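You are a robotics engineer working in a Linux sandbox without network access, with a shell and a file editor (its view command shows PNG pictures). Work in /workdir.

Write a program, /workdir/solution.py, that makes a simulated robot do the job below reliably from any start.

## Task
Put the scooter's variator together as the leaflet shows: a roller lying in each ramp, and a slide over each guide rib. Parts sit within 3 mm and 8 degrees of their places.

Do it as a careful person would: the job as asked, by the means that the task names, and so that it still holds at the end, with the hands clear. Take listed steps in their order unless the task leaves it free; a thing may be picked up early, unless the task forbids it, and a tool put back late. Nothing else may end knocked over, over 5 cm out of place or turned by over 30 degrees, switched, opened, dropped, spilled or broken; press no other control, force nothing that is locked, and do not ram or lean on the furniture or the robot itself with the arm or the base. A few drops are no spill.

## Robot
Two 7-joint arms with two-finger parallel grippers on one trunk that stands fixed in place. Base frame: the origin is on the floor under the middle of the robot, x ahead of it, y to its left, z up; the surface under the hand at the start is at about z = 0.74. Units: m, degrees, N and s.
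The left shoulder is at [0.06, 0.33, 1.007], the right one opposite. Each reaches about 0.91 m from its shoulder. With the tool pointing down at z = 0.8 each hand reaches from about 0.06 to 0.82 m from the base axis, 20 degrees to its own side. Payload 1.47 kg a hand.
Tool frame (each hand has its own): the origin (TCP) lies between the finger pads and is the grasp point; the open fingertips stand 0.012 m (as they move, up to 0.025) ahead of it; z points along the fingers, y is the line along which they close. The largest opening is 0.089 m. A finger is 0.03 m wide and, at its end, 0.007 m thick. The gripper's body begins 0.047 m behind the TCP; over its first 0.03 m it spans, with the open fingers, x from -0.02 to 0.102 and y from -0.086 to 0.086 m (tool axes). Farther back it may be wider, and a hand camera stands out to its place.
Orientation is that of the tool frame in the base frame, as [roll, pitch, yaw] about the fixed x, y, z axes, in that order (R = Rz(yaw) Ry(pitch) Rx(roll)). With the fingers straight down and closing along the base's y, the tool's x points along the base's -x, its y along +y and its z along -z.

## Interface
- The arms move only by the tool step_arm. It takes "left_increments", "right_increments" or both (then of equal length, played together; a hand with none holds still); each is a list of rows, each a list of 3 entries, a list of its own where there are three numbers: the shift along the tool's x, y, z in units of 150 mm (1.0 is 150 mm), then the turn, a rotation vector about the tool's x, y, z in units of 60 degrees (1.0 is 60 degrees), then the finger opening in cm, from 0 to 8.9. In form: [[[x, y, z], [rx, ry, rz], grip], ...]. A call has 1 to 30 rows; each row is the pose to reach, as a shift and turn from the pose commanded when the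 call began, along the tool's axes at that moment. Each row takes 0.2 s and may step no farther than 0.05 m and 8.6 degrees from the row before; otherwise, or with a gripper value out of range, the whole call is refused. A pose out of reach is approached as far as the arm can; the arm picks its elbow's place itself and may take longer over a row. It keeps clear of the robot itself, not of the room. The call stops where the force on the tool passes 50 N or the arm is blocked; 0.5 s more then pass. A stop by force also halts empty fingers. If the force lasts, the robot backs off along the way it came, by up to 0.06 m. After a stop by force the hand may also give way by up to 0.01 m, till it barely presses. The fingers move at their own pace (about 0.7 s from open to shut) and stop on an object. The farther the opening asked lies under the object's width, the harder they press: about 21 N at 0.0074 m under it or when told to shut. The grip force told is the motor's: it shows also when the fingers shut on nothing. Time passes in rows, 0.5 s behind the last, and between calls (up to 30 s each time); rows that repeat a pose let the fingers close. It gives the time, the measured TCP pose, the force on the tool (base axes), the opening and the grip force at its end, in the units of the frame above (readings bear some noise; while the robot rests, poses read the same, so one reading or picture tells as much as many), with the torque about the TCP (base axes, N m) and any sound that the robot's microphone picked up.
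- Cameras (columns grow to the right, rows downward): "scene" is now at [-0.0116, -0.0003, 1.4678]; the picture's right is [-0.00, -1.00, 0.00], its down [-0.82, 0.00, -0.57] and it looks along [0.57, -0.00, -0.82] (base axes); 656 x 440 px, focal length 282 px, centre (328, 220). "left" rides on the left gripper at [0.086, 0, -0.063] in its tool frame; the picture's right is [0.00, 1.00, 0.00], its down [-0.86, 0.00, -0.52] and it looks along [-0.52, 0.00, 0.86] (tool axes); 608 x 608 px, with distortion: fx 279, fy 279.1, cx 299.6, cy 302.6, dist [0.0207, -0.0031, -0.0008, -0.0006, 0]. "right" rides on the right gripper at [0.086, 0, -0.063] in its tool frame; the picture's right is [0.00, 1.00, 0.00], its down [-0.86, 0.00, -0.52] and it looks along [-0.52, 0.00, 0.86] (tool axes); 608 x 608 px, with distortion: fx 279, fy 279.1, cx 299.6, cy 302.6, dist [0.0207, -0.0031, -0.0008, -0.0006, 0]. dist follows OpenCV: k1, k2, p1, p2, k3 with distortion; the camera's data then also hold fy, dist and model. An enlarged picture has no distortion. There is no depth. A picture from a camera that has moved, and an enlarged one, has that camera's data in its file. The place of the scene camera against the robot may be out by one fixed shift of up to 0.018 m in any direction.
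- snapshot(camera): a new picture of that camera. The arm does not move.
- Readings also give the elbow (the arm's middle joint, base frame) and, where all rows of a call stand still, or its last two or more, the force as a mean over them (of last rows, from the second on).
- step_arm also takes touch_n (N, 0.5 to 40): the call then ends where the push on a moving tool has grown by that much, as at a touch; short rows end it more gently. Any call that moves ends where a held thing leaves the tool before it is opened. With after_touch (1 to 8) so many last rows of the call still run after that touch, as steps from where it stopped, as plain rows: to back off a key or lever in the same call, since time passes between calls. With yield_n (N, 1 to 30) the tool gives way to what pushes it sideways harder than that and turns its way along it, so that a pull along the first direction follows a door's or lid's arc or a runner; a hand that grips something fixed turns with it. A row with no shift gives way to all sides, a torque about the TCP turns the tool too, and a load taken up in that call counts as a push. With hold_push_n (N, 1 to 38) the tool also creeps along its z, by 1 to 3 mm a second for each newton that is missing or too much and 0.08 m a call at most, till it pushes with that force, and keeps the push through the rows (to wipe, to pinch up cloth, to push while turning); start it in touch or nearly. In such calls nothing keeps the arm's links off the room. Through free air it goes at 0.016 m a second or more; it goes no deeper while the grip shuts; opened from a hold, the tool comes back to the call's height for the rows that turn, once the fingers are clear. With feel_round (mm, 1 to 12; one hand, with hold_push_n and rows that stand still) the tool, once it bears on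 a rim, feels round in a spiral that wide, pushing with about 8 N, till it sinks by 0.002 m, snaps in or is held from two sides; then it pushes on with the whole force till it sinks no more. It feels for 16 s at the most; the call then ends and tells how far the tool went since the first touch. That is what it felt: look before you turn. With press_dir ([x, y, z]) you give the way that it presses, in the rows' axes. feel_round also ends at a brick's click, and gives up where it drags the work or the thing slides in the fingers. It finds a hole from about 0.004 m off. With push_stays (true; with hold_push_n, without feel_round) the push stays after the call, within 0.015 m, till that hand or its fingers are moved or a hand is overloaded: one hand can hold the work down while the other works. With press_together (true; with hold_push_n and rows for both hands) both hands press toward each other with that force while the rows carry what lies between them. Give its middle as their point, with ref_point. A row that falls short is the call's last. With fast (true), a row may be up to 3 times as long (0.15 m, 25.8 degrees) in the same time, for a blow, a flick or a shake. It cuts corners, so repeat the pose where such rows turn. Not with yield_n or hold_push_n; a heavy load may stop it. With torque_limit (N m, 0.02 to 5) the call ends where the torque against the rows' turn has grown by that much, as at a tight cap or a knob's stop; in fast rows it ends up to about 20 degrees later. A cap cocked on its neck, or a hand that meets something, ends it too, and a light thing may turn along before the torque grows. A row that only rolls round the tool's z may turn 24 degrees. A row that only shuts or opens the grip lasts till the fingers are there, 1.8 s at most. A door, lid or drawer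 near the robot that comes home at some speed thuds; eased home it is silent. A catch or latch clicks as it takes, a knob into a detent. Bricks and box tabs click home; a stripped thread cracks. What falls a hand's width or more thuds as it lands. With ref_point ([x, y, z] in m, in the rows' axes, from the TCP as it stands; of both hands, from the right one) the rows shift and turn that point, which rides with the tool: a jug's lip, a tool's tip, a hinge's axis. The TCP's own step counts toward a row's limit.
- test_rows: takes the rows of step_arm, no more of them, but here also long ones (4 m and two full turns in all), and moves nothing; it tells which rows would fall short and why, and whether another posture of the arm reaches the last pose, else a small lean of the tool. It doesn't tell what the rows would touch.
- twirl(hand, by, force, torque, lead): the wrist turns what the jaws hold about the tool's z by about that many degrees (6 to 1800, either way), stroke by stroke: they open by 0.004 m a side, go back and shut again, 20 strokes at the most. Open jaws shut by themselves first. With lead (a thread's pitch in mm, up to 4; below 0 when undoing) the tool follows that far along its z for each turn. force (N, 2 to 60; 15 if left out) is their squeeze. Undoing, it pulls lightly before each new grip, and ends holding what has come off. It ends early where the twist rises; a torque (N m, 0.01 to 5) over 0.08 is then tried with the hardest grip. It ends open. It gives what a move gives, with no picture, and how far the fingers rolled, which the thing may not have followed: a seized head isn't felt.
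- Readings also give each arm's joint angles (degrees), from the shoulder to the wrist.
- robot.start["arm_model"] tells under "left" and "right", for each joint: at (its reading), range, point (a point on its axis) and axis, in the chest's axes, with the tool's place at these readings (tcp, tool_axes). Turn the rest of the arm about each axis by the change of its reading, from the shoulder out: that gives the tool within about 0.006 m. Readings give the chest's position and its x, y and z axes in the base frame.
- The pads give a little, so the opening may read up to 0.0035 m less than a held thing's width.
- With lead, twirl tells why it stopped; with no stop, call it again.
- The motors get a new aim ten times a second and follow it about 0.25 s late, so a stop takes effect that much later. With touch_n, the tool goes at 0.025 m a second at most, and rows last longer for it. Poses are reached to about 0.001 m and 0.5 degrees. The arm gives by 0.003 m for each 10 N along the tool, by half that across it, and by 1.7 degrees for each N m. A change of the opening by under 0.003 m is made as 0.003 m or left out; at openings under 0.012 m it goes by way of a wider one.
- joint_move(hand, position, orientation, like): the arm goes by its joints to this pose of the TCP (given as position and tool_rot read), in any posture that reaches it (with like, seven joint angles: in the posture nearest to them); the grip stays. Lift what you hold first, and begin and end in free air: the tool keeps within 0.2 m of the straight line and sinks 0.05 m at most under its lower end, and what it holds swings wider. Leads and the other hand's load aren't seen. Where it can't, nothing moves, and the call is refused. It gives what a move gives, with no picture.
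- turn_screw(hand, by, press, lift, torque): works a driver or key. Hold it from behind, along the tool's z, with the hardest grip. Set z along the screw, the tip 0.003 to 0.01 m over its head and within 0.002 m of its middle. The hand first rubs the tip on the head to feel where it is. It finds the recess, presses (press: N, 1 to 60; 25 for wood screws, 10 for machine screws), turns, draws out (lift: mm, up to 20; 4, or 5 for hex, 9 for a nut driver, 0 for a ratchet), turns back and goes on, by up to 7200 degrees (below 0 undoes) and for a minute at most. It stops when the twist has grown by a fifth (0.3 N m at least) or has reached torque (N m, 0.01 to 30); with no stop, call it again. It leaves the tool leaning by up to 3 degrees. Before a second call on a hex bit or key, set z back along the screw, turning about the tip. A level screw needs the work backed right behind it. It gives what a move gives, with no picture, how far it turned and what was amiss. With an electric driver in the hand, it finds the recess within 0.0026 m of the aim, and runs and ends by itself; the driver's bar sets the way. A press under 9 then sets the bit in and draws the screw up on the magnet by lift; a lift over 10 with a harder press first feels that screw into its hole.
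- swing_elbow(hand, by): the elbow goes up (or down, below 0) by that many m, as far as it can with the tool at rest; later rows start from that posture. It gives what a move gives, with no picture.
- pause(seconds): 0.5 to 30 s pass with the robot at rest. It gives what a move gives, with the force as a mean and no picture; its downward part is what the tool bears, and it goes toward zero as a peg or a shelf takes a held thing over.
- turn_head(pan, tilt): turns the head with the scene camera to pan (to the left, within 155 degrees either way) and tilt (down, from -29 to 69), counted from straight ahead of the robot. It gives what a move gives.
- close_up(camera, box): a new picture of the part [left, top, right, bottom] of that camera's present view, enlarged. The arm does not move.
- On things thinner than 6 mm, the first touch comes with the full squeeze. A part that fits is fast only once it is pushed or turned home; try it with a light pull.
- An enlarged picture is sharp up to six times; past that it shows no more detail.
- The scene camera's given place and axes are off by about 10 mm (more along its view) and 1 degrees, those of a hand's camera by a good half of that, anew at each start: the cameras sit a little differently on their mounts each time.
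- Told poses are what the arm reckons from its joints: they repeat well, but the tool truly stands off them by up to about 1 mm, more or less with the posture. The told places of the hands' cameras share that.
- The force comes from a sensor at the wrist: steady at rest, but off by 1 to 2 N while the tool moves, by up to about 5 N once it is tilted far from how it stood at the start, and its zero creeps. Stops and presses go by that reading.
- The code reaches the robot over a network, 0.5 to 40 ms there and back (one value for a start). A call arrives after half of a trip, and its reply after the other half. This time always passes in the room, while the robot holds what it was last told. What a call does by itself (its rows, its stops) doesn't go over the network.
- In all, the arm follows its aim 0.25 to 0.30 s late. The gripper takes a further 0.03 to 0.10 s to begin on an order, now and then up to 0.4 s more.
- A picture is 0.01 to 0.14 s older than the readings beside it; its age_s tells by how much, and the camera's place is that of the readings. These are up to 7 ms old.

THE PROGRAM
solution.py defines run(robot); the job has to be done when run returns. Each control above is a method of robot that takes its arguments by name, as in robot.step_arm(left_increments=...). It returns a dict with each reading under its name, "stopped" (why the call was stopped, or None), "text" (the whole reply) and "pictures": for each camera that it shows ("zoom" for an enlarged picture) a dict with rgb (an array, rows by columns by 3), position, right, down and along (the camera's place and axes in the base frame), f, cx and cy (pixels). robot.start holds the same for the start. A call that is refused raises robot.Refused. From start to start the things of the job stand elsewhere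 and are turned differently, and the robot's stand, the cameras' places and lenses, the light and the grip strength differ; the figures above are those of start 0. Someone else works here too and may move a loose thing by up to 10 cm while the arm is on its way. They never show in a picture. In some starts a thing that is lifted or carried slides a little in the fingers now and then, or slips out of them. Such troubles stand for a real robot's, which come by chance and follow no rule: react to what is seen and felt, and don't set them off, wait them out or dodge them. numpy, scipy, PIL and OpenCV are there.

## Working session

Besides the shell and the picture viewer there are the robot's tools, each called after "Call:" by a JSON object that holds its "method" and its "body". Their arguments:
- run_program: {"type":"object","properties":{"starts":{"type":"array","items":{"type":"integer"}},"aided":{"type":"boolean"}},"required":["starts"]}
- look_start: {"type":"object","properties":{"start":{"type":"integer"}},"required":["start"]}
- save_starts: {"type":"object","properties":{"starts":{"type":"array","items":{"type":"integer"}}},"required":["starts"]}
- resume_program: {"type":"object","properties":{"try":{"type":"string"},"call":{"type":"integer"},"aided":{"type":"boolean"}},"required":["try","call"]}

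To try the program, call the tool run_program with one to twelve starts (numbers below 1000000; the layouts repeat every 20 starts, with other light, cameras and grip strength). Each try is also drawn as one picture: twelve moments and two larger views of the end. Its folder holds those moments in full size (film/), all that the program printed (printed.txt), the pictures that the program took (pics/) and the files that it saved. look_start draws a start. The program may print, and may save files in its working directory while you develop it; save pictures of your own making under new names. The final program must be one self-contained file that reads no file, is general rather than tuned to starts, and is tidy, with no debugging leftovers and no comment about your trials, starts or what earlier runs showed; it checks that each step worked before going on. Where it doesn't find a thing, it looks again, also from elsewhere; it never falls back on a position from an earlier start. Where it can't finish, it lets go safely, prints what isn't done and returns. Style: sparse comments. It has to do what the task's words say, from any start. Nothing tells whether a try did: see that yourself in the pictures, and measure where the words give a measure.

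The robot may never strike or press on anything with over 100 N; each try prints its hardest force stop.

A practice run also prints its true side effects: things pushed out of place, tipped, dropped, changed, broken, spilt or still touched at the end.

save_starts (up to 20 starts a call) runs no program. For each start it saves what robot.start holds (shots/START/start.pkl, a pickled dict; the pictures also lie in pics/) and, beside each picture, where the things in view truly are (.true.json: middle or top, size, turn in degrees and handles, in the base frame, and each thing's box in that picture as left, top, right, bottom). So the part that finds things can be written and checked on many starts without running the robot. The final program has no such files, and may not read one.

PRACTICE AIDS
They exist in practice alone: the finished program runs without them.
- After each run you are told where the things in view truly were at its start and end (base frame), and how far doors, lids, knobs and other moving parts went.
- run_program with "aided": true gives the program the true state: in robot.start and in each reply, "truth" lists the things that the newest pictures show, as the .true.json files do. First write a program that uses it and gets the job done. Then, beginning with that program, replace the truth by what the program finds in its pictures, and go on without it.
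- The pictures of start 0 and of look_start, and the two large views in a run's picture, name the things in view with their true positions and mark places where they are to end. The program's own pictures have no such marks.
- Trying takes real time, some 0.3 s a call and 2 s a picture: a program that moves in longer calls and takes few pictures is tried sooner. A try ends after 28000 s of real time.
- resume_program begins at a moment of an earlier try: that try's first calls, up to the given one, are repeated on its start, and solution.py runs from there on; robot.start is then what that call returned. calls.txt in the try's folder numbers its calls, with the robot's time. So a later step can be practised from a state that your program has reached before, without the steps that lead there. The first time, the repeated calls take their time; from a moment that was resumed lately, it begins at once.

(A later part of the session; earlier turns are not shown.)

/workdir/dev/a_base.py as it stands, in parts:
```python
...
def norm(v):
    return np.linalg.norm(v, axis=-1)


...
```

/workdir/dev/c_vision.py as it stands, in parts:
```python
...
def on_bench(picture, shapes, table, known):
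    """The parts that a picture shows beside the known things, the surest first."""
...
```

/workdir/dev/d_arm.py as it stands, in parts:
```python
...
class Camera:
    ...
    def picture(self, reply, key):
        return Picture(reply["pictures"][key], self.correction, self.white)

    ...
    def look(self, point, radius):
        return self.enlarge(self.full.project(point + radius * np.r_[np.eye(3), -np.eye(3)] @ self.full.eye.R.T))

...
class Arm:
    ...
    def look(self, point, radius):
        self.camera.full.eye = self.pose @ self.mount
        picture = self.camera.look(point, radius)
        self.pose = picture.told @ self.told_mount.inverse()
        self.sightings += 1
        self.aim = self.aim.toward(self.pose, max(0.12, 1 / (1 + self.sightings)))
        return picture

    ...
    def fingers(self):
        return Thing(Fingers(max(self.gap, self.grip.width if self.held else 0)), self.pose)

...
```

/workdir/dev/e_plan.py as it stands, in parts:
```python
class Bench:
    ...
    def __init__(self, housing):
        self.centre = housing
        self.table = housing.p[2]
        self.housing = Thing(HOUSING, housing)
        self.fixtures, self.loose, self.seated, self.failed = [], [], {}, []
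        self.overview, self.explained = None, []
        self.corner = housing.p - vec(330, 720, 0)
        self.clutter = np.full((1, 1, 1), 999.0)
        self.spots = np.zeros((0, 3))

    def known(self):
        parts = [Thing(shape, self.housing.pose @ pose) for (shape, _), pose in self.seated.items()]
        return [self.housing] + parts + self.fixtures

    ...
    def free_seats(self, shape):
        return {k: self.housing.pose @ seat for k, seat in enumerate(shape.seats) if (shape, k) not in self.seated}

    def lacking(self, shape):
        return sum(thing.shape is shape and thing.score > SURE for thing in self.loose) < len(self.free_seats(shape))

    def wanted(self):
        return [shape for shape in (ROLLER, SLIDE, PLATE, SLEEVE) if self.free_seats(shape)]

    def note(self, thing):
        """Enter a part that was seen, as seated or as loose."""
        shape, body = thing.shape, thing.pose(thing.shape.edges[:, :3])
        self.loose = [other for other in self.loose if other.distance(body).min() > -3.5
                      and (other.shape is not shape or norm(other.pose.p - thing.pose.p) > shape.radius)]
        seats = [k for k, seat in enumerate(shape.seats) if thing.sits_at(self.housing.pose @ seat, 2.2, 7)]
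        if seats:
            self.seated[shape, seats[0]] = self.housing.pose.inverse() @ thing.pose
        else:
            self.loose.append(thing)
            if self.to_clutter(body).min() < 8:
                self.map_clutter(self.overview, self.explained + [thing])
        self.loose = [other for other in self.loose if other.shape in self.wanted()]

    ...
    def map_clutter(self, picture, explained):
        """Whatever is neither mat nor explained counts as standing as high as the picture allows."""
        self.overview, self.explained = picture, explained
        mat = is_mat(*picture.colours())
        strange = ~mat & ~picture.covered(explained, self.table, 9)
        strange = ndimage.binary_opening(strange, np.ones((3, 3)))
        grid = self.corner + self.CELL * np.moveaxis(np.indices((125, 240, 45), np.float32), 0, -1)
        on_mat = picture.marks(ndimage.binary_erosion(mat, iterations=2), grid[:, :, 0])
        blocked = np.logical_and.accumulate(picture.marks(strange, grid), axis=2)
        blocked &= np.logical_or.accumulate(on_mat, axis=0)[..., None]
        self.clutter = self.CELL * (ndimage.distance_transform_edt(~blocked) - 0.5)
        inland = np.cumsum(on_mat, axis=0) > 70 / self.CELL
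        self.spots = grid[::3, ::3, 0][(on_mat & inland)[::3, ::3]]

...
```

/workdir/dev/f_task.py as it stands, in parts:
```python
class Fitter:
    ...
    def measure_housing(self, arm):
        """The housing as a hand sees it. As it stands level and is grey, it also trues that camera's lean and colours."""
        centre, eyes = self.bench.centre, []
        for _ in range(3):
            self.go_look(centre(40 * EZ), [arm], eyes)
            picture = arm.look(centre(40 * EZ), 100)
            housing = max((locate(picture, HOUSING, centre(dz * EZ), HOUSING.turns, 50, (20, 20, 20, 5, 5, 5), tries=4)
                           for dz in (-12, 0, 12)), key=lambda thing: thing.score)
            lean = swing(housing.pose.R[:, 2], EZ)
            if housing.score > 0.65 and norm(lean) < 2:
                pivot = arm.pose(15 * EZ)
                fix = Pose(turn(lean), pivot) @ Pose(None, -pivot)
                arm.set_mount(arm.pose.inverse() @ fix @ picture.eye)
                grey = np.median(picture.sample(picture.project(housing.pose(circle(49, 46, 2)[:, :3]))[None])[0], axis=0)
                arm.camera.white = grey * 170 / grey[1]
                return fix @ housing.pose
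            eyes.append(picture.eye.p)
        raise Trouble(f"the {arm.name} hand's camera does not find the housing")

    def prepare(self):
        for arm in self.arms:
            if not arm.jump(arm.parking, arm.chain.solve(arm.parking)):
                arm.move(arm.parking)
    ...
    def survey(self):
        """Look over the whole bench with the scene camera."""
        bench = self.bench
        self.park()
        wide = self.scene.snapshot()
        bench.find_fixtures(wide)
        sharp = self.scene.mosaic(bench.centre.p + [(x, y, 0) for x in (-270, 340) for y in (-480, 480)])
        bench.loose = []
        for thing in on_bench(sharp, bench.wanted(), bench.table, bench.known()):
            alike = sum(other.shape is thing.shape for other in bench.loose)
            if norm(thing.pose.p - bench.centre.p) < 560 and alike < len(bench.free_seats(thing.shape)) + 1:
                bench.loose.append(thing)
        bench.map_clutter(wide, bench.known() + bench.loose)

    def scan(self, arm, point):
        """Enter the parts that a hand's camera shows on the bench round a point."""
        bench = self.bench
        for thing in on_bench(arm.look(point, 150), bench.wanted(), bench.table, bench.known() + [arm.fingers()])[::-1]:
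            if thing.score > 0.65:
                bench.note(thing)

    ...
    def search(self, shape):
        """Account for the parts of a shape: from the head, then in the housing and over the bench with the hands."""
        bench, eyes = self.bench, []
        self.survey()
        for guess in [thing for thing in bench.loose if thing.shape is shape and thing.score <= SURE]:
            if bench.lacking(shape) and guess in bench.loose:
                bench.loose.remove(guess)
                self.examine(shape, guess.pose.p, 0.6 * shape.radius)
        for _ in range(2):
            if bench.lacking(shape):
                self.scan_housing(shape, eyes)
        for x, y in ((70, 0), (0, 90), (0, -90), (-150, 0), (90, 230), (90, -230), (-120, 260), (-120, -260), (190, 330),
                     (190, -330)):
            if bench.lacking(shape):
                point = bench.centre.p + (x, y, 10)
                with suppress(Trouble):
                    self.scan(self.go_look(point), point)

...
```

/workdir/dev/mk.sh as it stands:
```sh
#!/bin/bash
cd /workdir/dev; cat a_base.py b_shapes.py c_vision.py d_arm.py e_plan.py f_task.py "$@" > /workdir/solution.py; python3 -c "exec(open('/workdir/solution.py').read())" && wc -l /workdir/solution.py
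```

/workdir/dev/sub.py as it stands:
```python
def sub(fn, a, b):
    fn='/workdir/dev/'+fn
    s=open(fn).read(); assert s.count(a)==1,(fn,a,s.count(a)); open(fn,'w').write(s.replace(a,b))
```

View /tmp/m.png

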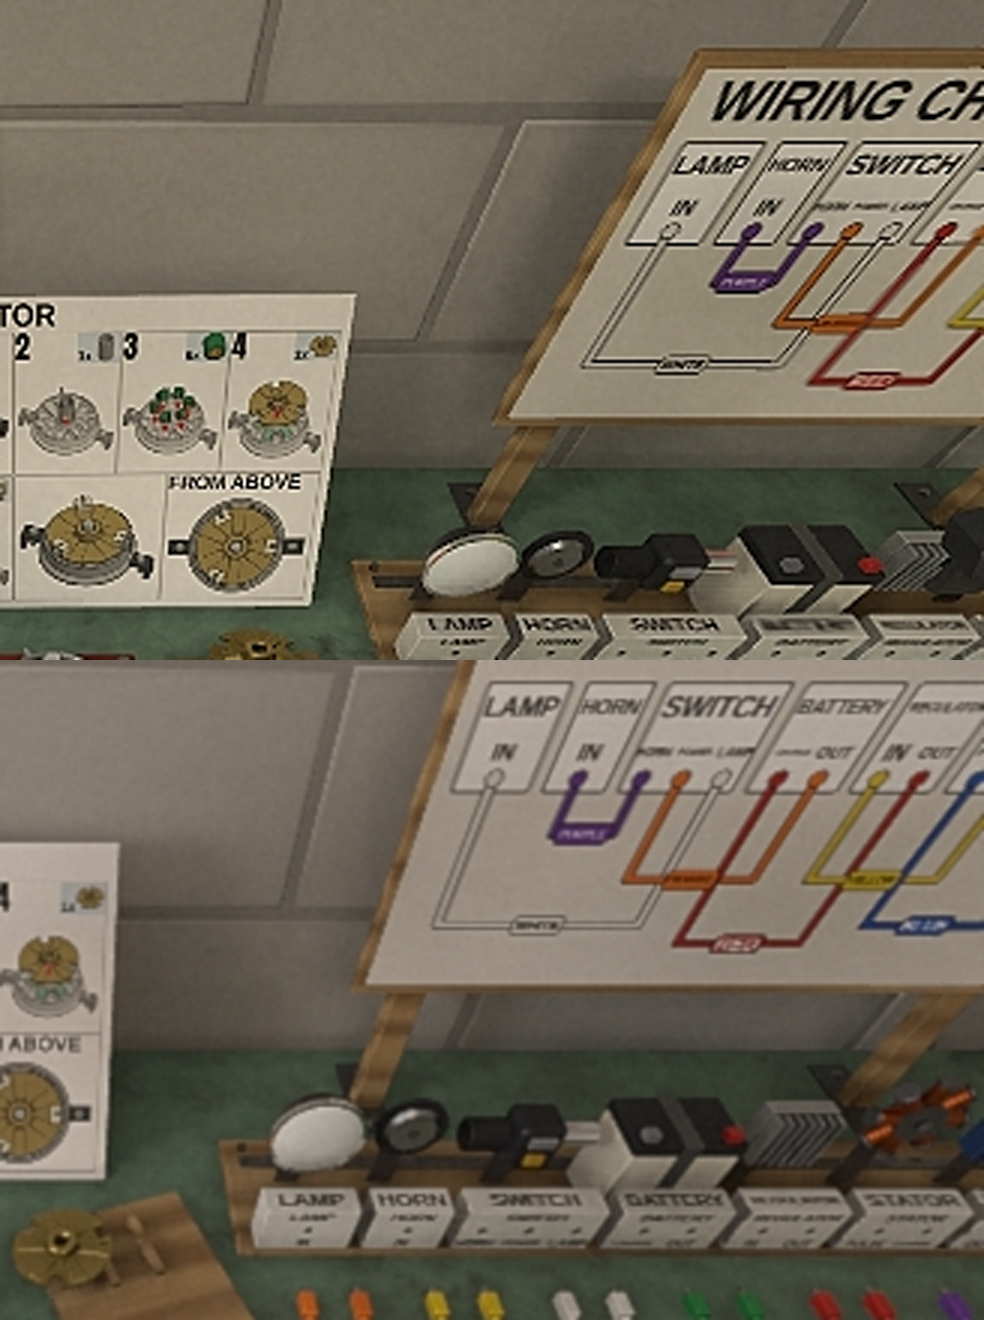

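```bash
cd /workdir/dev; cat > /tmp/e.py <<'E'
from sub import sub
sub('e_plan.py','''self.seated, self.failed = [], [], {}, []
        self.overview, self.explained = None, []''','''self.seated = [], [], {}
        self.failed, self.refuted = [], []
        self.overview, self.explained = None, []''')
sub('e_plan.py','''    def note(self, thing):''','''    def candidates(self, picture, others=()):
        """The wanted parts that a picture shows in the job's area; less sure where a close look has found none."""
        things = [thing for thing in on_bench(picture, self.wanted(), self.table, [*self.known(), *others])
                  if norm(thing.pose.p - self.centre.p) < 480]
        for thing in things:
            thing.score -= 0.05 * sum(shape is thing.shape and norm(point - thing.pose.p) < 20 for shape, point in self.refuted)
        return sorted(things, key=lambda thing: -thing.score)

    def note(self, thing):''')
sub('e_plan.py','''        self.clutter = self.CELL''','''        blocked |= grid[..., 0] > self.centre.p[0] + 315
        self.clutter = self.CELL''')
sub('e_plan.py','''as high as the picture allows."""''','''as high as the picture allows; the back as a wall."""''')
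sub('f_task.py','''on_bench(sharp, bench.wanted(), bench.table, bench.known()):
            alike = sum(other.shape is thing.shape for other in bench.loose)
            if norm(thing.pose.p - bench.centre.p) < 560 and alike < len(bench.free_seats(thing.shape)) + 1:''','''bench.candidates(sharp):
            if sum(other.shape is thing.shape for other in bench.loose) <= len(bench.free_seats(thing.shape)):''')
sub('f_task.py','''        bench = self.bench
        for thing in on_bench(arm.look(point, 150), bench.wanted(), bench.table, bench.known() + [arm.fingers()])[::-1]:
            if thing.score > 0.65:
                bench.note(thing)''','''        for thing in self.bench.candidates(arm.look(point, 150), [arm.fingers()])[::-1]:
            if thing.score > 0.65:
                self.bench.note(thing)''')
sub('f_task.py','''            eyes.append(picture.eye.p)
            self.scan(arm, point)
            if not bench.lacking(shape):
                break
''','''            eyes.append(picture.eye.p)
            self.scan(arm, point)
            if not bench.lacking(shape):
                break
        bench.refuted.append((shape, point))
''')
sub('f_task.py','''(-120, -260), (190, 330),
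                     (190, -330)):''','''(-120, -260), (150, 330),
                     (0, -330)):''')
E
python3 - < /tmp/e.py; ./mk.sh x_debug.py
```

```text
1849 /workdir/solution.py
```

Call:
{"method": "run_program", "body": {"starts": [38,26,24,28,35,39,32,23]}}

```text
start 38: the program ran to its end; ended at 602 s after 308 calls; force stops 0; side effects: none; picture: runs/025_start38/film.png
truly, at the start (base frame, m): green roller middle [0.704, 0.096, 0.749], turned -18.0 degrees; green roller middle [0.536, -0.09, 0.749], turned 171.0 degrees; green roller middle [0.502, 0.164, 0.758], turned 19.0 degrees; green roller middle [0.581, 0.308, 0.747], turned -37.0 degrees; green roller middle [0.419, 0.137, 0.749], turned 76.0 degrees; green roller middle [0.824, 0.193, 0.749], turned -120.0 degrees; steel sleeve middle [0.62, -0.15, 0.756], turned 156.0 degrees; ramp plate middle [0.623, -0.316, 0.758], turned -15.0 degrees; white slide middle [0.666, 0.049, 0.756], turned 39.0 degrees; white slide middle [0.472, -0.058, 0.748], turned -60.0 degrees; white slide middle [0.448, -0.361, 0.748], turned 148.0 degrees; slide board middle [0.581, -0.247, 0.748], turned -90.0 degrees; roller board middle [0.574, 0.204, 0.746], turned -111.0 degrees; orange lead middle [0.519, -0.442, 0.742]; orange plug middle [0.629, -0.418, 0.746], turned -90.0 degrees
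truly, at the end (base frame, m): green roller middle [0.662, -0.035, 0.779], turned 0.0 degrees; green roller middle [0.624, -0.057, 0.779], turned 60.0 degrees; green roller middle [0.612, -0.035, 0.779], turned 0.0 degrees; green roller middle [0.649, -0.012, 0.779], turned -120.0 degrees; green roller middle [0.624, -0.012, 0.779], turned 121.0 degrees; green roller middle [0.65, -0.057, 0.779], turned -59.0 degrees; steel sleeve middle [0.637, -0.035, 0.769], turned -168.0 degrees; ramp plate middle [0.637, -0.035, 0.795], turned 30.0 degrees; white slide middle [0.672, -0.015, 0.794], turned 30.0 degrees; white slide middle [0.603, -0.015, 0.794], turned 150.0 degrees; white slide middle [0.637, -0.075, 0.794], turned -90.0 degrees; perished brown damper middle [0.517, 0.505, 0.753], turned -20.0 degrees; yellow lead middle [0.519, -0.558, 0.742]; orange lead middle [0.519, -0.442, 0.742]; dust cover middle [0.637, 0.705, 0.867], turned -90.0 degrees; sprocket carrier middle [0.637, 0.705, 0.836], turned -90.0 degrees
calls 308 cpu 115 seated 11 {'a roller is no longer where it was.': 1}

start 26: the program ran to its end; ended at 641 s after 335 calls; force stops 0; side effects: none; picture: runs/025_start26/film.png
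truly, at the start (base frame, m): green roller middle [0.762, 0.294, 0.749], turned 74.0 degrees; green roller middle [0.498, 0.254, 0.758], turned 100.0 degrees; green roller middle [0.487, 0.036, 0.749], turned 11.0 degrees; green roller middle [0.506, -0.025, 0.749], turned -102.0 degrees; green roller middle [0.698, 0.303, 0.749], turned 139.0 degrees; green roller middle [0.604, 0.007, 0.757], turned -76.0 degrees; steel sleeve middle [0.459, -0.19, 0.752], turned -87.0 degrees; ramp plate middle [0.694, -0.013, 0.759], turned -17.0 degrees; white slide middle [0.56, -0.3, 0.748], turned -95.0 degrees; white slide middle [0.57, 0.059, 0.756], turned 120.0 degrees; white slide middle [0.529, 0.02, 0.748], turned -145.0 degrees; roller board middle [0.554, 0.279, 0.746], turned -78.0 degrees; slide board middle [0.607, -0.147, 0.748], turned -86.0 degrees; orange lead middle [0.519, -0.342, 0.742]; orange plug middle [0.629, -0.318, 0.746], turned -90.0 degrees; orange plug middle [0.629, -0.366, 0.746], turned -90.0 degrees
truly, at the end (base frame, m): green roller middle [0.663, 0.065, 0.779], turned 0.0 degrees; green roller middle [0.624, 0.087, 0.779], turned 121.0 degrees; green roller middle [0.612, 0.065, 0.779], turned -1.0 degrees; green roller middle [0.624, 0.043, 0.779], turned -120.0 degrees; green roller middle [0.65, 0.088, 0.779], turned 59.0 degrees; green roller middle [0.65, 0.043, 0.779], turned -60.0 degrees; steel sleeve middle [0.637, 0.065, 0.769], turned 34.0 degrees; ramp plate middle [0.637, 0.065, 0.795], turned 30.0 degrees; white slide middle [0.672, 0.085, 0.794], turned 31.0 degrees; white slide middle [0.603, 0.085, 0.794], turned 150.0 degrees; white slide middle [0.637, 0.025, 0.794], turned -90.0 degrees; perished brown damper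 middle [0.517, 0.605, 0.753], turned -20.0 degrees; yellow lead middle [0.519, -0.458, 0.742]; orange lead middle [0.519, -0.342, 0.742]
calls 335 cpu 120 seated 11 {'slip': 1}

start 24: the program ran to its end; ended at 525 s after 269 calls; force stops 0; side effects: none; picture: runs/025_start24/film.png
truly, at the start (base frame, m): green roller middle [0.73, 0.162, 0.749], turned -38.0 degrees; green roller middle [0.512, -0.008, 0.749], turned -177.0 degrees; green roller middle [0.75, 0.272, 0.749], turned 45.0 degrees; green roller middle [0.524, 0.108, 0.749], turned -119.0 degrees; green roller middle [0.756, 0.345, 0.749], turned 7.0 degrees; steel sleeve middle [0.545, -0.272, 0.759], turned 83.0 degrees; ramp plate middle [0.724, -0.153, 0.756], turned -179.0 degrees; white slide middle [0.672, 0.119, 0.756], turned 40.0 degrees; white slide middle [0.42, -0.164, 0.748], turned -108.0 degrees; white slide middle [0.617, -0.248, 0.748], turned 141.0 degrees; orange lead middle [0.519, -0.342, 0.742]; slide board middle [0.587, -0.135, 0.748], turned -90.0 degrees; orange plug middle [0.629, -0.318, 0.746], turned -90.0 degrees; orange plug middle [0.629, -0.366, 0.746], turned -90.0 degrees; yellow lead middle [0.519, -0.458, 0.742]; perished brown damper middle [0.517, 0.605, 0.753], turned -20.0 degrees
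truly, at the end (base frame, m): green roller middle [0.65, 0.087, 0.779], turned -121.0 degrees; green roller middle [0.612, 0.065, 0.779], turned 180.0 degrees; green roller middle [0.624, 0.088, 0.779], turned -60.0 degrees; ramp plate middle [0.637, 0.065, 0.795], turned 150.0 degrees; white slide middle [0.671, 0.085, 0.794], turned 30.0 degrees; white slide middle [0.637, 0.025, 0.794], turned -90.0 degrees; white slide middle [0.602, 0.085, 0.794], turned 150.0 degrees; perished brown damper middle [0.517, 0.605, 0.753], turned -20.0 degrees; yellow lead middle [0.519, -0.458, 0.742]
calls 269 cpu 94 seated 11 {}

start 28: the program ran to its end; ended at 530 s after 277 calls; force stops 0; side effects: none; picture: runs/025_start28/film.png
truly, at the start (base frame, m): green roller middle [0.412, 0.1, 0.749], turned -16.0 degrees; green roller middle [0.637, 0.266, 0.749], turned 47.0 degrees; green roller middle [0.431, 0.002, 0.749], turned 17.0 degrees; green roller middle [0.755, -0.068, 0.749], turned -14.0 degrees; green roller middle [0.592, 0.246, 0.749], turned -16.0 degrees; green roller middle [0.742, 0.021, 0.749], turned 58.0 degrees; steel sleeve middle [0.748, -0.249, 0.759], turned 47.0 degrees; ramp plate middle [0.525, -0.424, 0.749], turned -178.0 degrees; white slide middle [0.605, -0.14, 0.756], turned 53.0 degrees; white slide middle [0.445, -0.067, 0.748], turned 28.0 degrees; white slide middle [0.566, -0.205, 0.757], turned 137.0 degrees; slide board middle [0.587, -0.285, 0.748], turned -90.0 degrees; roller board middle [0.587, 0.115, 0.746], turned -90.0 degrees
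truly, at the end (base frame, m): green roller middle [0.624, -0.063, 0.779], turned -60.0 degrees; green roller middle [0.624, -0.107, 0.779], turned 59.0 degrees; green roller middle [0.612, -0.084, 0.779], turned 0.0 degrees; green roller middle [0.65, -0.107, 0.779], turned -60.0 degrees; green roller middle [0.65, -0.062, 0.779], turned -120.0 degrees; green roller middle [0.663, -0.085, 0.779], turned 180.0 degrees; steel sleeve middle [0.637, -0.084, 0.769], turned 70.0 degrees; ramp plate middle [0.637, -0.085, 0.795], turned 150.0 degrees; white slide middle [0.672, -0.065, 0.794], turned 30.0 degrees; white slide middle [0.603, -0.065, 0.794], turned 150.0 degrees; white slide middle [0.637, -0.125, 0.794], turned -90.0 degrees; yellow lead middle [0.519, -0.608, 0.742]; perished brown damper middle [0.517, 0.455, 0.753], turned -20.0 degrees; orange lead middle [0.519, -0.492, 0.742]; dust cover middle [0.637, 0.655, 0.867], turned -90.0 degrees; sprocket carrier middle [0.637, 0.655, 0.836], turned -90.0 degrees
calls 277 cpu 94 seated 11 {'slip': 1}

start 35: the program ran to its end; ended at 625 s after 317 calls; force stops 0; side effects: none; picture: runs/025_start35/film.png
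truly, at the start (base frame, m): green roller middle [0.557, 0.16, 0.749], turned 86.0 degrees; green roller middle [0.419, 0.097, 0.758], turned -108.0 degrees; green roller middle [0.486, -0.143, 0.749], turned -122.0 degrees; green roller middle [0.411, 0.078, 0.747], turned -168.0 degrees; green roller middle [0.291, 0.161, 0.749], turned 86.0 degrees; green roller middle [0.298, 0.018, 0.749], turned 49.0 degrees; steel sleeve middle [0.358, -0.102, 0.759], turned 20.0 degrees; ramp plate middle [0.424, -0.336, 0.753], turned -65.0 degrees; white slide middle [0.576, -0.003, 0.746], turned -76.0 degrees; white slide middle [0.356, -0.051, 0.748], turned -112.0 degrees; white slide middle [0.272, -0.168, 0.748], turned 176.0 degrees; roller board middle [0.437, 0.165, 0.746], turned -90.0 degrees; slide board middle [0.437, -0.235, 0.748], turned -90.0 degrees; leaflet middle [0.709, -0.007, 0.873], turned -85.0 degrees; yellow scrap tray middle [0.527, 0.455, 0.757], turned -90.0 degrees; perished brown damper middle [0.367, 0.505, 0.753], turned -20.0 degrees
truly, at the end (base frame, m): green roller middle [0.513, -0.035, 0.779], turned 180.0 degrees; green roller middle [0.475, -0.057, 0.779], turned -120.0 degrees; green roller middle [0.5, -0.057, 0.779], turned 122.0 degrees; green roller middle [0.474, -0.013, 0.779], turned -60.0 degrees; green roller middle [0.5, -0.013, 0.779], turned 59.0 degrees; green roller middle [0.461, -0.035, 0.779], turned 3.0 degrees; steel sleeve middle [0.487, -0.035, 0.769], turned 17.0 degrees; ramp plate middle [0.487, -0.035, 0.795], turned 31.0 degrees; white slide middle [0.521, -0.015, 0.794], turned 30.0 degrees; white slide middle [0.452, -0.015, 0.794], turned 150.0 degrees; white slide middle [0.487, -0.075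, 0.794], turned -90.0 degrees; dust cover middle [0.487, 0.705, 0.867], turned -90.0 degrees; perished brown damper middle [0.367, 0.505, 0.753], turned -20.0 degrees; yellow lead middle [0.369, -0.558, 0.742]; sprocket carrier middle [0.487, 0.705, 0.836], turned -90.0 degrees; orange lead middle [0.369, -0.442, 0.742]
calls 317 cpu 101 seated 11 {}

start 39: the program ran to its end; ended at 579 s after 310 calls; force stops 0; side effects: none; picture: runs/025_start39/film.png
truly, at the start (base frame, m): green roller middle [0.49, 0.257, 0.749], turned -180.0 degrees; green roller middle [0.484, 0.173, 0.758], turned -26.0 degrees; green roller middle [0.447, 0.315, 0.749], turned -52.0 degrees; green roller middle [0.312, 0.039, 0.749], turned -121.0 degrees; green roller middle [0.379, 0.272, 0.749], turned -43.0 degrees; green roller middle [0.28, -0.116, 0.749], turned -112.0 degrees; steel sleeve middle [0.399, -0.354, 0.759], turned -66.0 degrees; ramp plate middle [0.366, -0.05, 0.747], turned 67.0 degrees; white slide middle [0.394, -0.126, 0.746], turned -176.0 degrees; white slide middle [0.572, -0.016, 0.748], turned -140.0 degrees; white slide middle [0.396, -0.247, 0.757], turned 171.0 degrees; slide board middle [0.454, -0.227, 0.748], turned -86.0 degrees; roller board middle [0.447, 0.148, 0.746], turned -91.0 degrees; orange plug middle [0.479, -0.418, 0.746], turned -90.0 degrees; leaflet middle [0.712, -0.021, 0.873], turned -89.0 degrees; orange lead middle [0.369, -0.442, 0.742]
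truly, at the end (base frame, m): green roller middle [0.5, -0.057, 0.779], turned 121.0 degrees; green roller middle [0.474, -0.013, 0.779], turned -59.0 degrees; green roller middle [0.512, -0.034, 0.779], turned 0.0 degrees; green roller middle [0.461, -0.035, 0.779], turned 179.0 degrees; green roller middle [0.499, -0.012, 0.779], turned -120.0 degrees; green roller middle [0.474, -0.057, 0.779], turned -120.0 degrees; ramp plate middle [0.487, -0.035, 0.795], turned 31.0 degrees; white slide middle [0.452, -0.015, 0.794], turned 149.0 degrees; white slide middle [0.522, -0.014, 0.794], turned 30.0 degrees; white slide middle [0.487, -0.074, 0.794], turned -90.0 degrees; dust cover middle [0.487, 0.705, 0.867], turned -90.0 degrees; perished brown damper middle [0.367, 0.505, 0.753], turned -20.0 degrees; yellow lead middle [0.369, -0.558, 0.742]; sprocket carrier middle [0.487, 0.705, 0.836], turned -90.0 degrees; orange lead middle [0.369, -0.442, 0.742]; yellow plug middle [0.479, -0.582, 0.746], turned -90.0 degrees
calls 310 cpu 106 seated 11 {'a slide is no longer where it was.': 1}

start 32: the program ran to its end; ended at 552 s after 282 calls; force stops 0; side effects: none; picture: runs/025_start32/film.png
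truly, at the start (base frame, m): green roller middle [0.353, 0.004, 0.749], turned -162.0 degrees; green roller middle [0.636, 0.249, 0.749], turned 92.0 degrees; green roller middle [0.386, 0.118, 0.747], turned -24.0 degrees; green roller middle [0.294, 0.177, 0.749], turned -99.0 degrees; green roller middle [0.269, 0.114, 0.749], turned 21.0 degrees; green roller middle [0.355, -0.04, 0.749], turned 25.0 degrees; steel sleeve middle [0.512, -0.065, 0.767], turned 34.0 degrees; ramp plate middle [0.417, -0.329, 0.749], turned -132.0 degrees; white slide middle [0.374, 0.209, 0.757], turned -141.0 degrees; white slide middle [0.334, 0.085, 0.748], turned 102.0 degrees; white slide middle [0.301, -0.034, 0.748], turned 104.0 degrees; roller board middle [0.454, 0.211, 0.746], turned -89.0 degrees; yellow scrap tray middle [0.527, 0.505, 0.757], turned -90.0 degrees; slide board middle [0.449, -0.199, 0.748], turned -85.0 degrees; perished brown damper middle [0.367, 0.555, 0.753], turned -20.0 degrees; leaflet middle [0.712, -0.083, 0.873], turned -88.0 degrees
truly, at the end (base frame, m): green roller middle [0.513, 0.015, 0.779], turned -2.0 degrees; green roller middle [0.5, 0.037, 0.779], turned 59.0 degrees; green roller middle [0.474, 0.037, 0.779], turned -59.0 degrees; ramp plate middle [0.487, 0.015, 0.795], turned -90.0 degrees; white slide middle [0.487, -0.025, 0.794], turned -90.0 degrees; white slide middle [0.522, 0.035, 0.794], turned 30.0 degrees; white slide middle [0.453, 0.035, 0.794], turned 150.0 degrees; perished brown damper middle [0.367, 0.555, 0.753], turned -20.0 degrees; yellow lead middle [0.369, -0.508, 0.742]; dust cover middle [0.487, 0.755, 0.867], turned -90.0 degrees; sprocket carrier middle [0.487, 0.755, 0.836], turned -90.0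 degrees; yellow plug middle [0.479, -0.532, 0.746], turned -90.0 degrees; orange lead middle [0.369, -0.392, 0.742]; white plug middle [0.479, -0.6, 0.746], turned -90.0 degrees; yellow plug middle [0.479, -0.484, 0.746], turned -90.0 degrees; orange plug middle [0.479, -0.416, 0.746], turned -90.0 degrees
calls 282 cpu 100 seated 11 {'a roller is no longer where it was.': 1}

start 23: the program ran to its end; ended at 539 s after 281 calls; force stops 0; side effects: none; picture: runs/025_start23/film.png
truly, at the start (base frame, m): green roller middle [0.343, 0.005, 0.749], turned 124.0 degrees; green roller middle [0.5, -0.015, 0.757], turned 131.0 degrees; green roller middle [0.414, -0.011, 0.749], turned -158.0 degrees; green roller middle [0.326, 0.15, 0.749], turned -155.0 degrees; green roller middle [0.604, 0.136, 0.747], turned -69.0 degrees; green roller middle [0.654, -0.283, 0.749], turned -123.0 degrees; steel sleeve middle [0.564, 0.012, 0.759], turned -57.0 degrees; ramp plate middle [0.465, -0.408, 0.752], turned 34.0 degrees; white slide middle [0.339, -0.068, 0.748], turned -6.0 degrees; white slide middle [0.331, -0.106, 0.748], turned 44.0 degrees; white slide middle [0.433, -0.063, 0.748], turned 157.0 degrees; slide board middle [0.487, -0.285, 0.748], turned -90.0 degrees; roller board middle [0.492, 0.141, 0.746], turned -90.0 degrees; leaflet middle [0.745, 0.003, 0.873], turned -91.0 degrees; orange plug middle [0.529, -0.468, 0.746], turned -90.0 degrees
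truly, at the end (base frame, m): green roller middle [0.524, -0.063, 0.779], turned 122.0 degrees; green roller middle [0.562, -0.085, 0.779], turned 180.0 degrees; green roller middle [0.55, -0.062, 0.779], turned -120.0 degrees; green roller middle [0.511, -0.085, 0.779], turned 179.0 degrees; green roller middle [0.524, -0.107, 0.779], turned -120.0 degrees; green roller middle [0.55, -0.107, 0.779], turned -61.0 degrees; steel sleeve middle [0.537, -0.085, 0.769], turned -66.0 degrees; ramp plate middle [0.537, -0.085, 0.795], turned 30.0 degrees; white slide middle [0.537, -0.125, 0.794], turned -91.0 degrees; white slide middle [0.502, -0.065, 0.794], turned 149.0 degrees; white slide middle [0.572, -0.065, 0.794], turned 30.0 degrees; dust cover middle [0.537, 0.655, 0.867], turned -90.0 degrees; yellow lead middle [0.419, -0.608, 0.742]; sprocket carrier middle [0.537, 0.655, 0.836], turned -90.0 degrees; orange lead middle [0.419, -0.492, 0.742]; perished brown damper middle [0.417, 0.455, 0.753], turned -20.0 degrees
calls 281 cpu 102 seated 11 {}
```

```bash
cd /workdir; cat odd.py; python3 odd.py 025 | cut -c1-200 | head -70
```

```text
import sys,re,glob
# print unusual log lines
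for d in sorted(sum((glob.glob(f'/workdir/runs/{a}*') for a in sys.argv[1:]),[])):
    print('==',d.split('/')[-1]); n=0; last=''
    for l in open(d+'/log.txt'):
        l=re.sub(' +',' ',l.rstrip()); show=False
        if 'plan take' in l or 'plan put' in l: last=' '.join(l.split()[3:6])
        if re.search('FAULT|TROUBLE|REFUSED|SOUND|LOOSE|NO PLAN|Traceback|scan_h',l): show=True
        if 'STOP' in l and 'as much as was asked' not in l: show=True
        m=re.search(r'(feel|set_opening).*F\[(.*?)\]',l)
        if m and (sum(float(v)**2 for v in m[2].split(','))>16 or 'feel' in l and 'left0.0' not in l): show=True; l=l.split(' q[')[0]+' '+last
        m=re.search(r'plan (take.*|get there) cost([\d.]+)',l)
        if m and float(m[2])>13: show=True
        m=re.search(r'(inspect|close_i|refit_h|confirm|examine).* s(0\.\d\d) (c\d\.\d)? ?d \[(.*?)\]( \[(.*?)\])?',l)
        if m and (float(m[2])<.66 or (m[3] and float(m[3][1:])<.7 and m[1] in 'confirm examine') or sum(float(v)**2 for v in m[4].split())>(25 if m[1]=='examine' else 7) or m[6] and m[1]!='confirm' and sum(float(v)**2 for v in m[6].split())>12): show=True
        if show:
            n+=1
            if n<=25: print(l[:150])
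== 025_start23
[111 c59] plan take a roller cost31.1 6.1s left [605.1 133.4 769.8] yaw-182 tilt15 roll0 w18 open26.0 clr3.2
[122 c60] feel left1.3 err[ 1.1 0.6 -0.2] F[0.7, -0.7, 0.3] put a roller
[129 c74] plan take a roller cost24.5 13.5s left [397.3 4.6 768. ] yaw-183 tilt-15 roll0 w18 open30.0 clr2.2
[147 c77] examine Roller [ 405.3 -133.6 748.1] up[0.0, 1.0, 0.0] yaw29 s0.86 c1.0 d [ 0.7 5.3 -0.7]
== 025_start24
[85 c50] inspect s0.81 c0.9 d [ 1. 1. -2.8] [-0. 0. -0.]
[95 c61] plan take a roller cost27.2 8.8s left [684.1 3.1 775.2] yaw-206 tilt-0 roll-0 w18 open23.0 clr0.9
[158 c69] inspect s0.77 c1.0 d [-1.7 -1.2 -2.1] [-0. -0. -0.]
[160 c69] inspect s0.53 c1.0 d [ 5.5 -0.1 0.9] [-0. 0. -0.]
[190 c74] confirm s0.61 c1.0 d [ 0.1 0.1 -0. ] [-0.2 -0. 1.6]
== 025_start26
[38 c41] examine Sleeve [ 458.1 -190.7 750.5] up[-0.0, 1.0, 0.01] yaw93 s0.65 c1.0 d [-0.1 -0.9 -0.1]
[43 c43] close_i s0.51 c1.0 d [ 1.5 -2.9 0. ] [ 0. -0. -1.1]
[48 c43] inspect s0.71 c1.0 d [1.3 0.2 0.5] [ 0.3 -7.2 -0. ]
[48 c43] inspect s0.71 c1.0 d [1.3 0.2 0.5] [ 0.3 -7.1 -0. ]
[52 c44] feel left0.8 err[ 0.5 0.6 -0.2] F[0.1, 0.1, -0.3] put a sleeve
[132 c72] plan take a roller cost36.0 11.9s right [604.6 -12.2 780.5] yaw-76 tilt60 roll12 w14 open19.0 clr1.3
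[142 c72] inspect s0.51 c1.0 d [-1.2 1.1 1.3] [ 0. -0. -0.]
[142 c72] inspect s0.58 c1.0 d [-1.2 1.4 1. ] [ 0. -0. -0.]
[144 c73] inspect s0.58 c1.0 d [-0. 0. 0.2] [ 0. 0. -0.]
[144 c73] inspect s0.58 c1.0 d [-0. 0. 0.1] [ 0. -0. -0.]
[161 c75] STOP stopped in row 8 (left hand): the held thing left the tool; the commanded pose is now the measured one
[161 c75] TROUBLE the left arm was stopped: stopped in row 8 (left hand): the held thing left the tool; the commanded pose is now the measured one [ 1
[191 c91] plan take a roller cost19.3 2.1s left [758.9 294.2 767.8] yaw-16 tilt0 roll0 w18 open30.0 clr4.4
[241 c101] inspect s0.88 c1.0 d [ 0. -0. -0.5] [-0.2 -0.1 -5.3]
[272 c109] plan take a slide cost16.8 2.1s left [560.7 53.2 782. ] yaw-150 tilt-0 roll0 w12.5 open20.5 clr2.5
[283 c110] feel left1.3 err[-0.8 -0.5 0.9] F[-0.6, 0.4, 0.4] put a slide
[325 c116] feel left2.6 err[0.6 0. 2.6] F[0.0, -0.1, 3.0] put a slide
== 025_start28
[124 c55] inspect s0.75 c1.0 d [-1.9 -0.1 -4.3] [ 0.1 -0. -0. ]
[160 c60] inspect s0.67 c1.0 d [-1.5 -0.4 -2.6] [-0. -0. 0.]
[160 c60] inspect s0.67 c1.0 d [-1.5 -0.3 -2.5] [ 0. -0. 0.]
[161 c61] STOP stopped in row 6 (right hand): the held thing left the tool; the commanded pose is now the measured one
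[161 c61] SOUND thud
[161 c61] TROUBLE the right arm was stopped: stopped in row 6 (right hand): the held thing left the tool; the commanded pose is now the measured one [
[198 c76] confirm s0.61 c1.0 d [-0.1 -0.2 -0. ] [ 0.6 -1. 0.7]
[198 c76] confirm s0.54 c1.0 d [ 0.1 0.1 -0. ] [-0.2 0.4 0.2]
[198 c77] confirm s0.63 c1.0 d [-0.1 -0.2 -0. ] [0.8 0. 0.1]
[202 c78] close_i s0.51 c1.0 d [0.1 0.2 0. ] [-0.1 0.1 0.3]
[243 c85] inspect s0.73 c1.0 d [ 1.6 -2.2 -3.2] [-0.7 -0.7 -0. ]
[246 c86] inspect s0.76 c0.0 d [-0.4 -2.1 2. ] [-0.9 -0. 0. ]
== 025_start32
[96 c51] close_i s0.00 c0.0 d [0. 0. 0.] [-88.9 -16.1 -16.1]
[96 c51] TROUBLE a roller is no longer where it was
[146 c77] plan take a roller cost24.3 8.3s left [391.7 107. 769. ] yaw-246 tilt-15 roll0 w18 open26.0 clr2.5
[163 c79] examine Roller [602.2 339.9 747.6] up[-0.0, 1.0, -0.01] yaw89 s0.91 c1.0 d [-4.9 1. -1.8]
[208 c88] close_i s0.54 c1.0 d [0.2 0.3 0.2] [-0. -0. 0.6]
== 025_start35
[95 c60] plan take a roller cost25.7 6.9s right [411.1 66.3 768.2] yaw87 tilt-15 roll0 w18 open30.0 clr2.1
[114 c63] examine Roller [295.7 269.4 747.5] up[-0.0, 1.0, -0.0] yaw119 s0.93 c1.0 d [-5.4 -1.3 -1.7]
[208 c80] inspect s0.64 c1.0 d [-0.3 -0. -0.1] [-0.3 0.1 1.5]
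[208 c80] inspect s0.82 c1.0 d [-0.3 -0. -0.1] [-0.3 0.1 4.3]
[259 c90] plan take a slide cost30.6 1.4s left [585.3 -3.5 768.2] yaw-7 tilt-0 roll0 w17 open29.0 clr4.5
[277 c93] plan take a slide cost22.4 0.6s left [305.2 15.1 770. ] yaw75 tilt45 roll0 w17.7 open29.7 clr4.5
== 025_start38
[38 c45] examine Sleeve [ 620.1 -150.2 753.4] up[-0.08, 0.95, 0.3] yaw-7 s0.76 c1.0 d [ 3.9 -2.3 -2.9]
[40 c47] close_i s0.49 c1.0 d [-1.3 0.4 0.2] [-0. 0. 1.2]
[45 c47] inspect s0.70 c1.0 d [0.3 0.4 2.8] [ 1.5 -0.1 -0. ]
[45 c47] inspect s0.53 c1.0 d [0.4 1.3 0.2] [10.7 -0.8 -0. ]
[50 c49] feel left15.5 err[-0.2 0.3 15.5] F[-0.6, -0.2, -1.0] put a sleeve
[113 c65] plan take a roller cost24.5 6.8s left [592.6 310.1 769.1] yaw-169 tilt-15 roll0 w18 open30.0 clr2.3
[151 c72] plan take a roller cost19.9 2.3s left [821.8 194.5 769.9] yaw-210 tilt15 roll-0 w18 open30.0 clr2.2
[174 c76] close_i s0.00 c0.0 d [0. 0. 0.] [-84.9 -35.3 -35.3]
[174 c76] TROUBLE a roller is no longer where it was
[240 c101] inspect s0.72 c1.0 d [ 0.3 -0.2 -0.1] [0. 0.1 3.7]
[259 c104] inspect s0.65 c0.3 d [-0.1 0. -0.3] [ 0.3 0.5 -0. ]
[259 c104] inspect s0.65 c0.3 d [-0.1 0. -0.3] [ 0.3 0.5 -0. ]
== 025_start39
[50 c52] feel left23.8 err[ 0. 0.2 23.8] F[0.0, 0.2, -0.6] put a sleeve
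```

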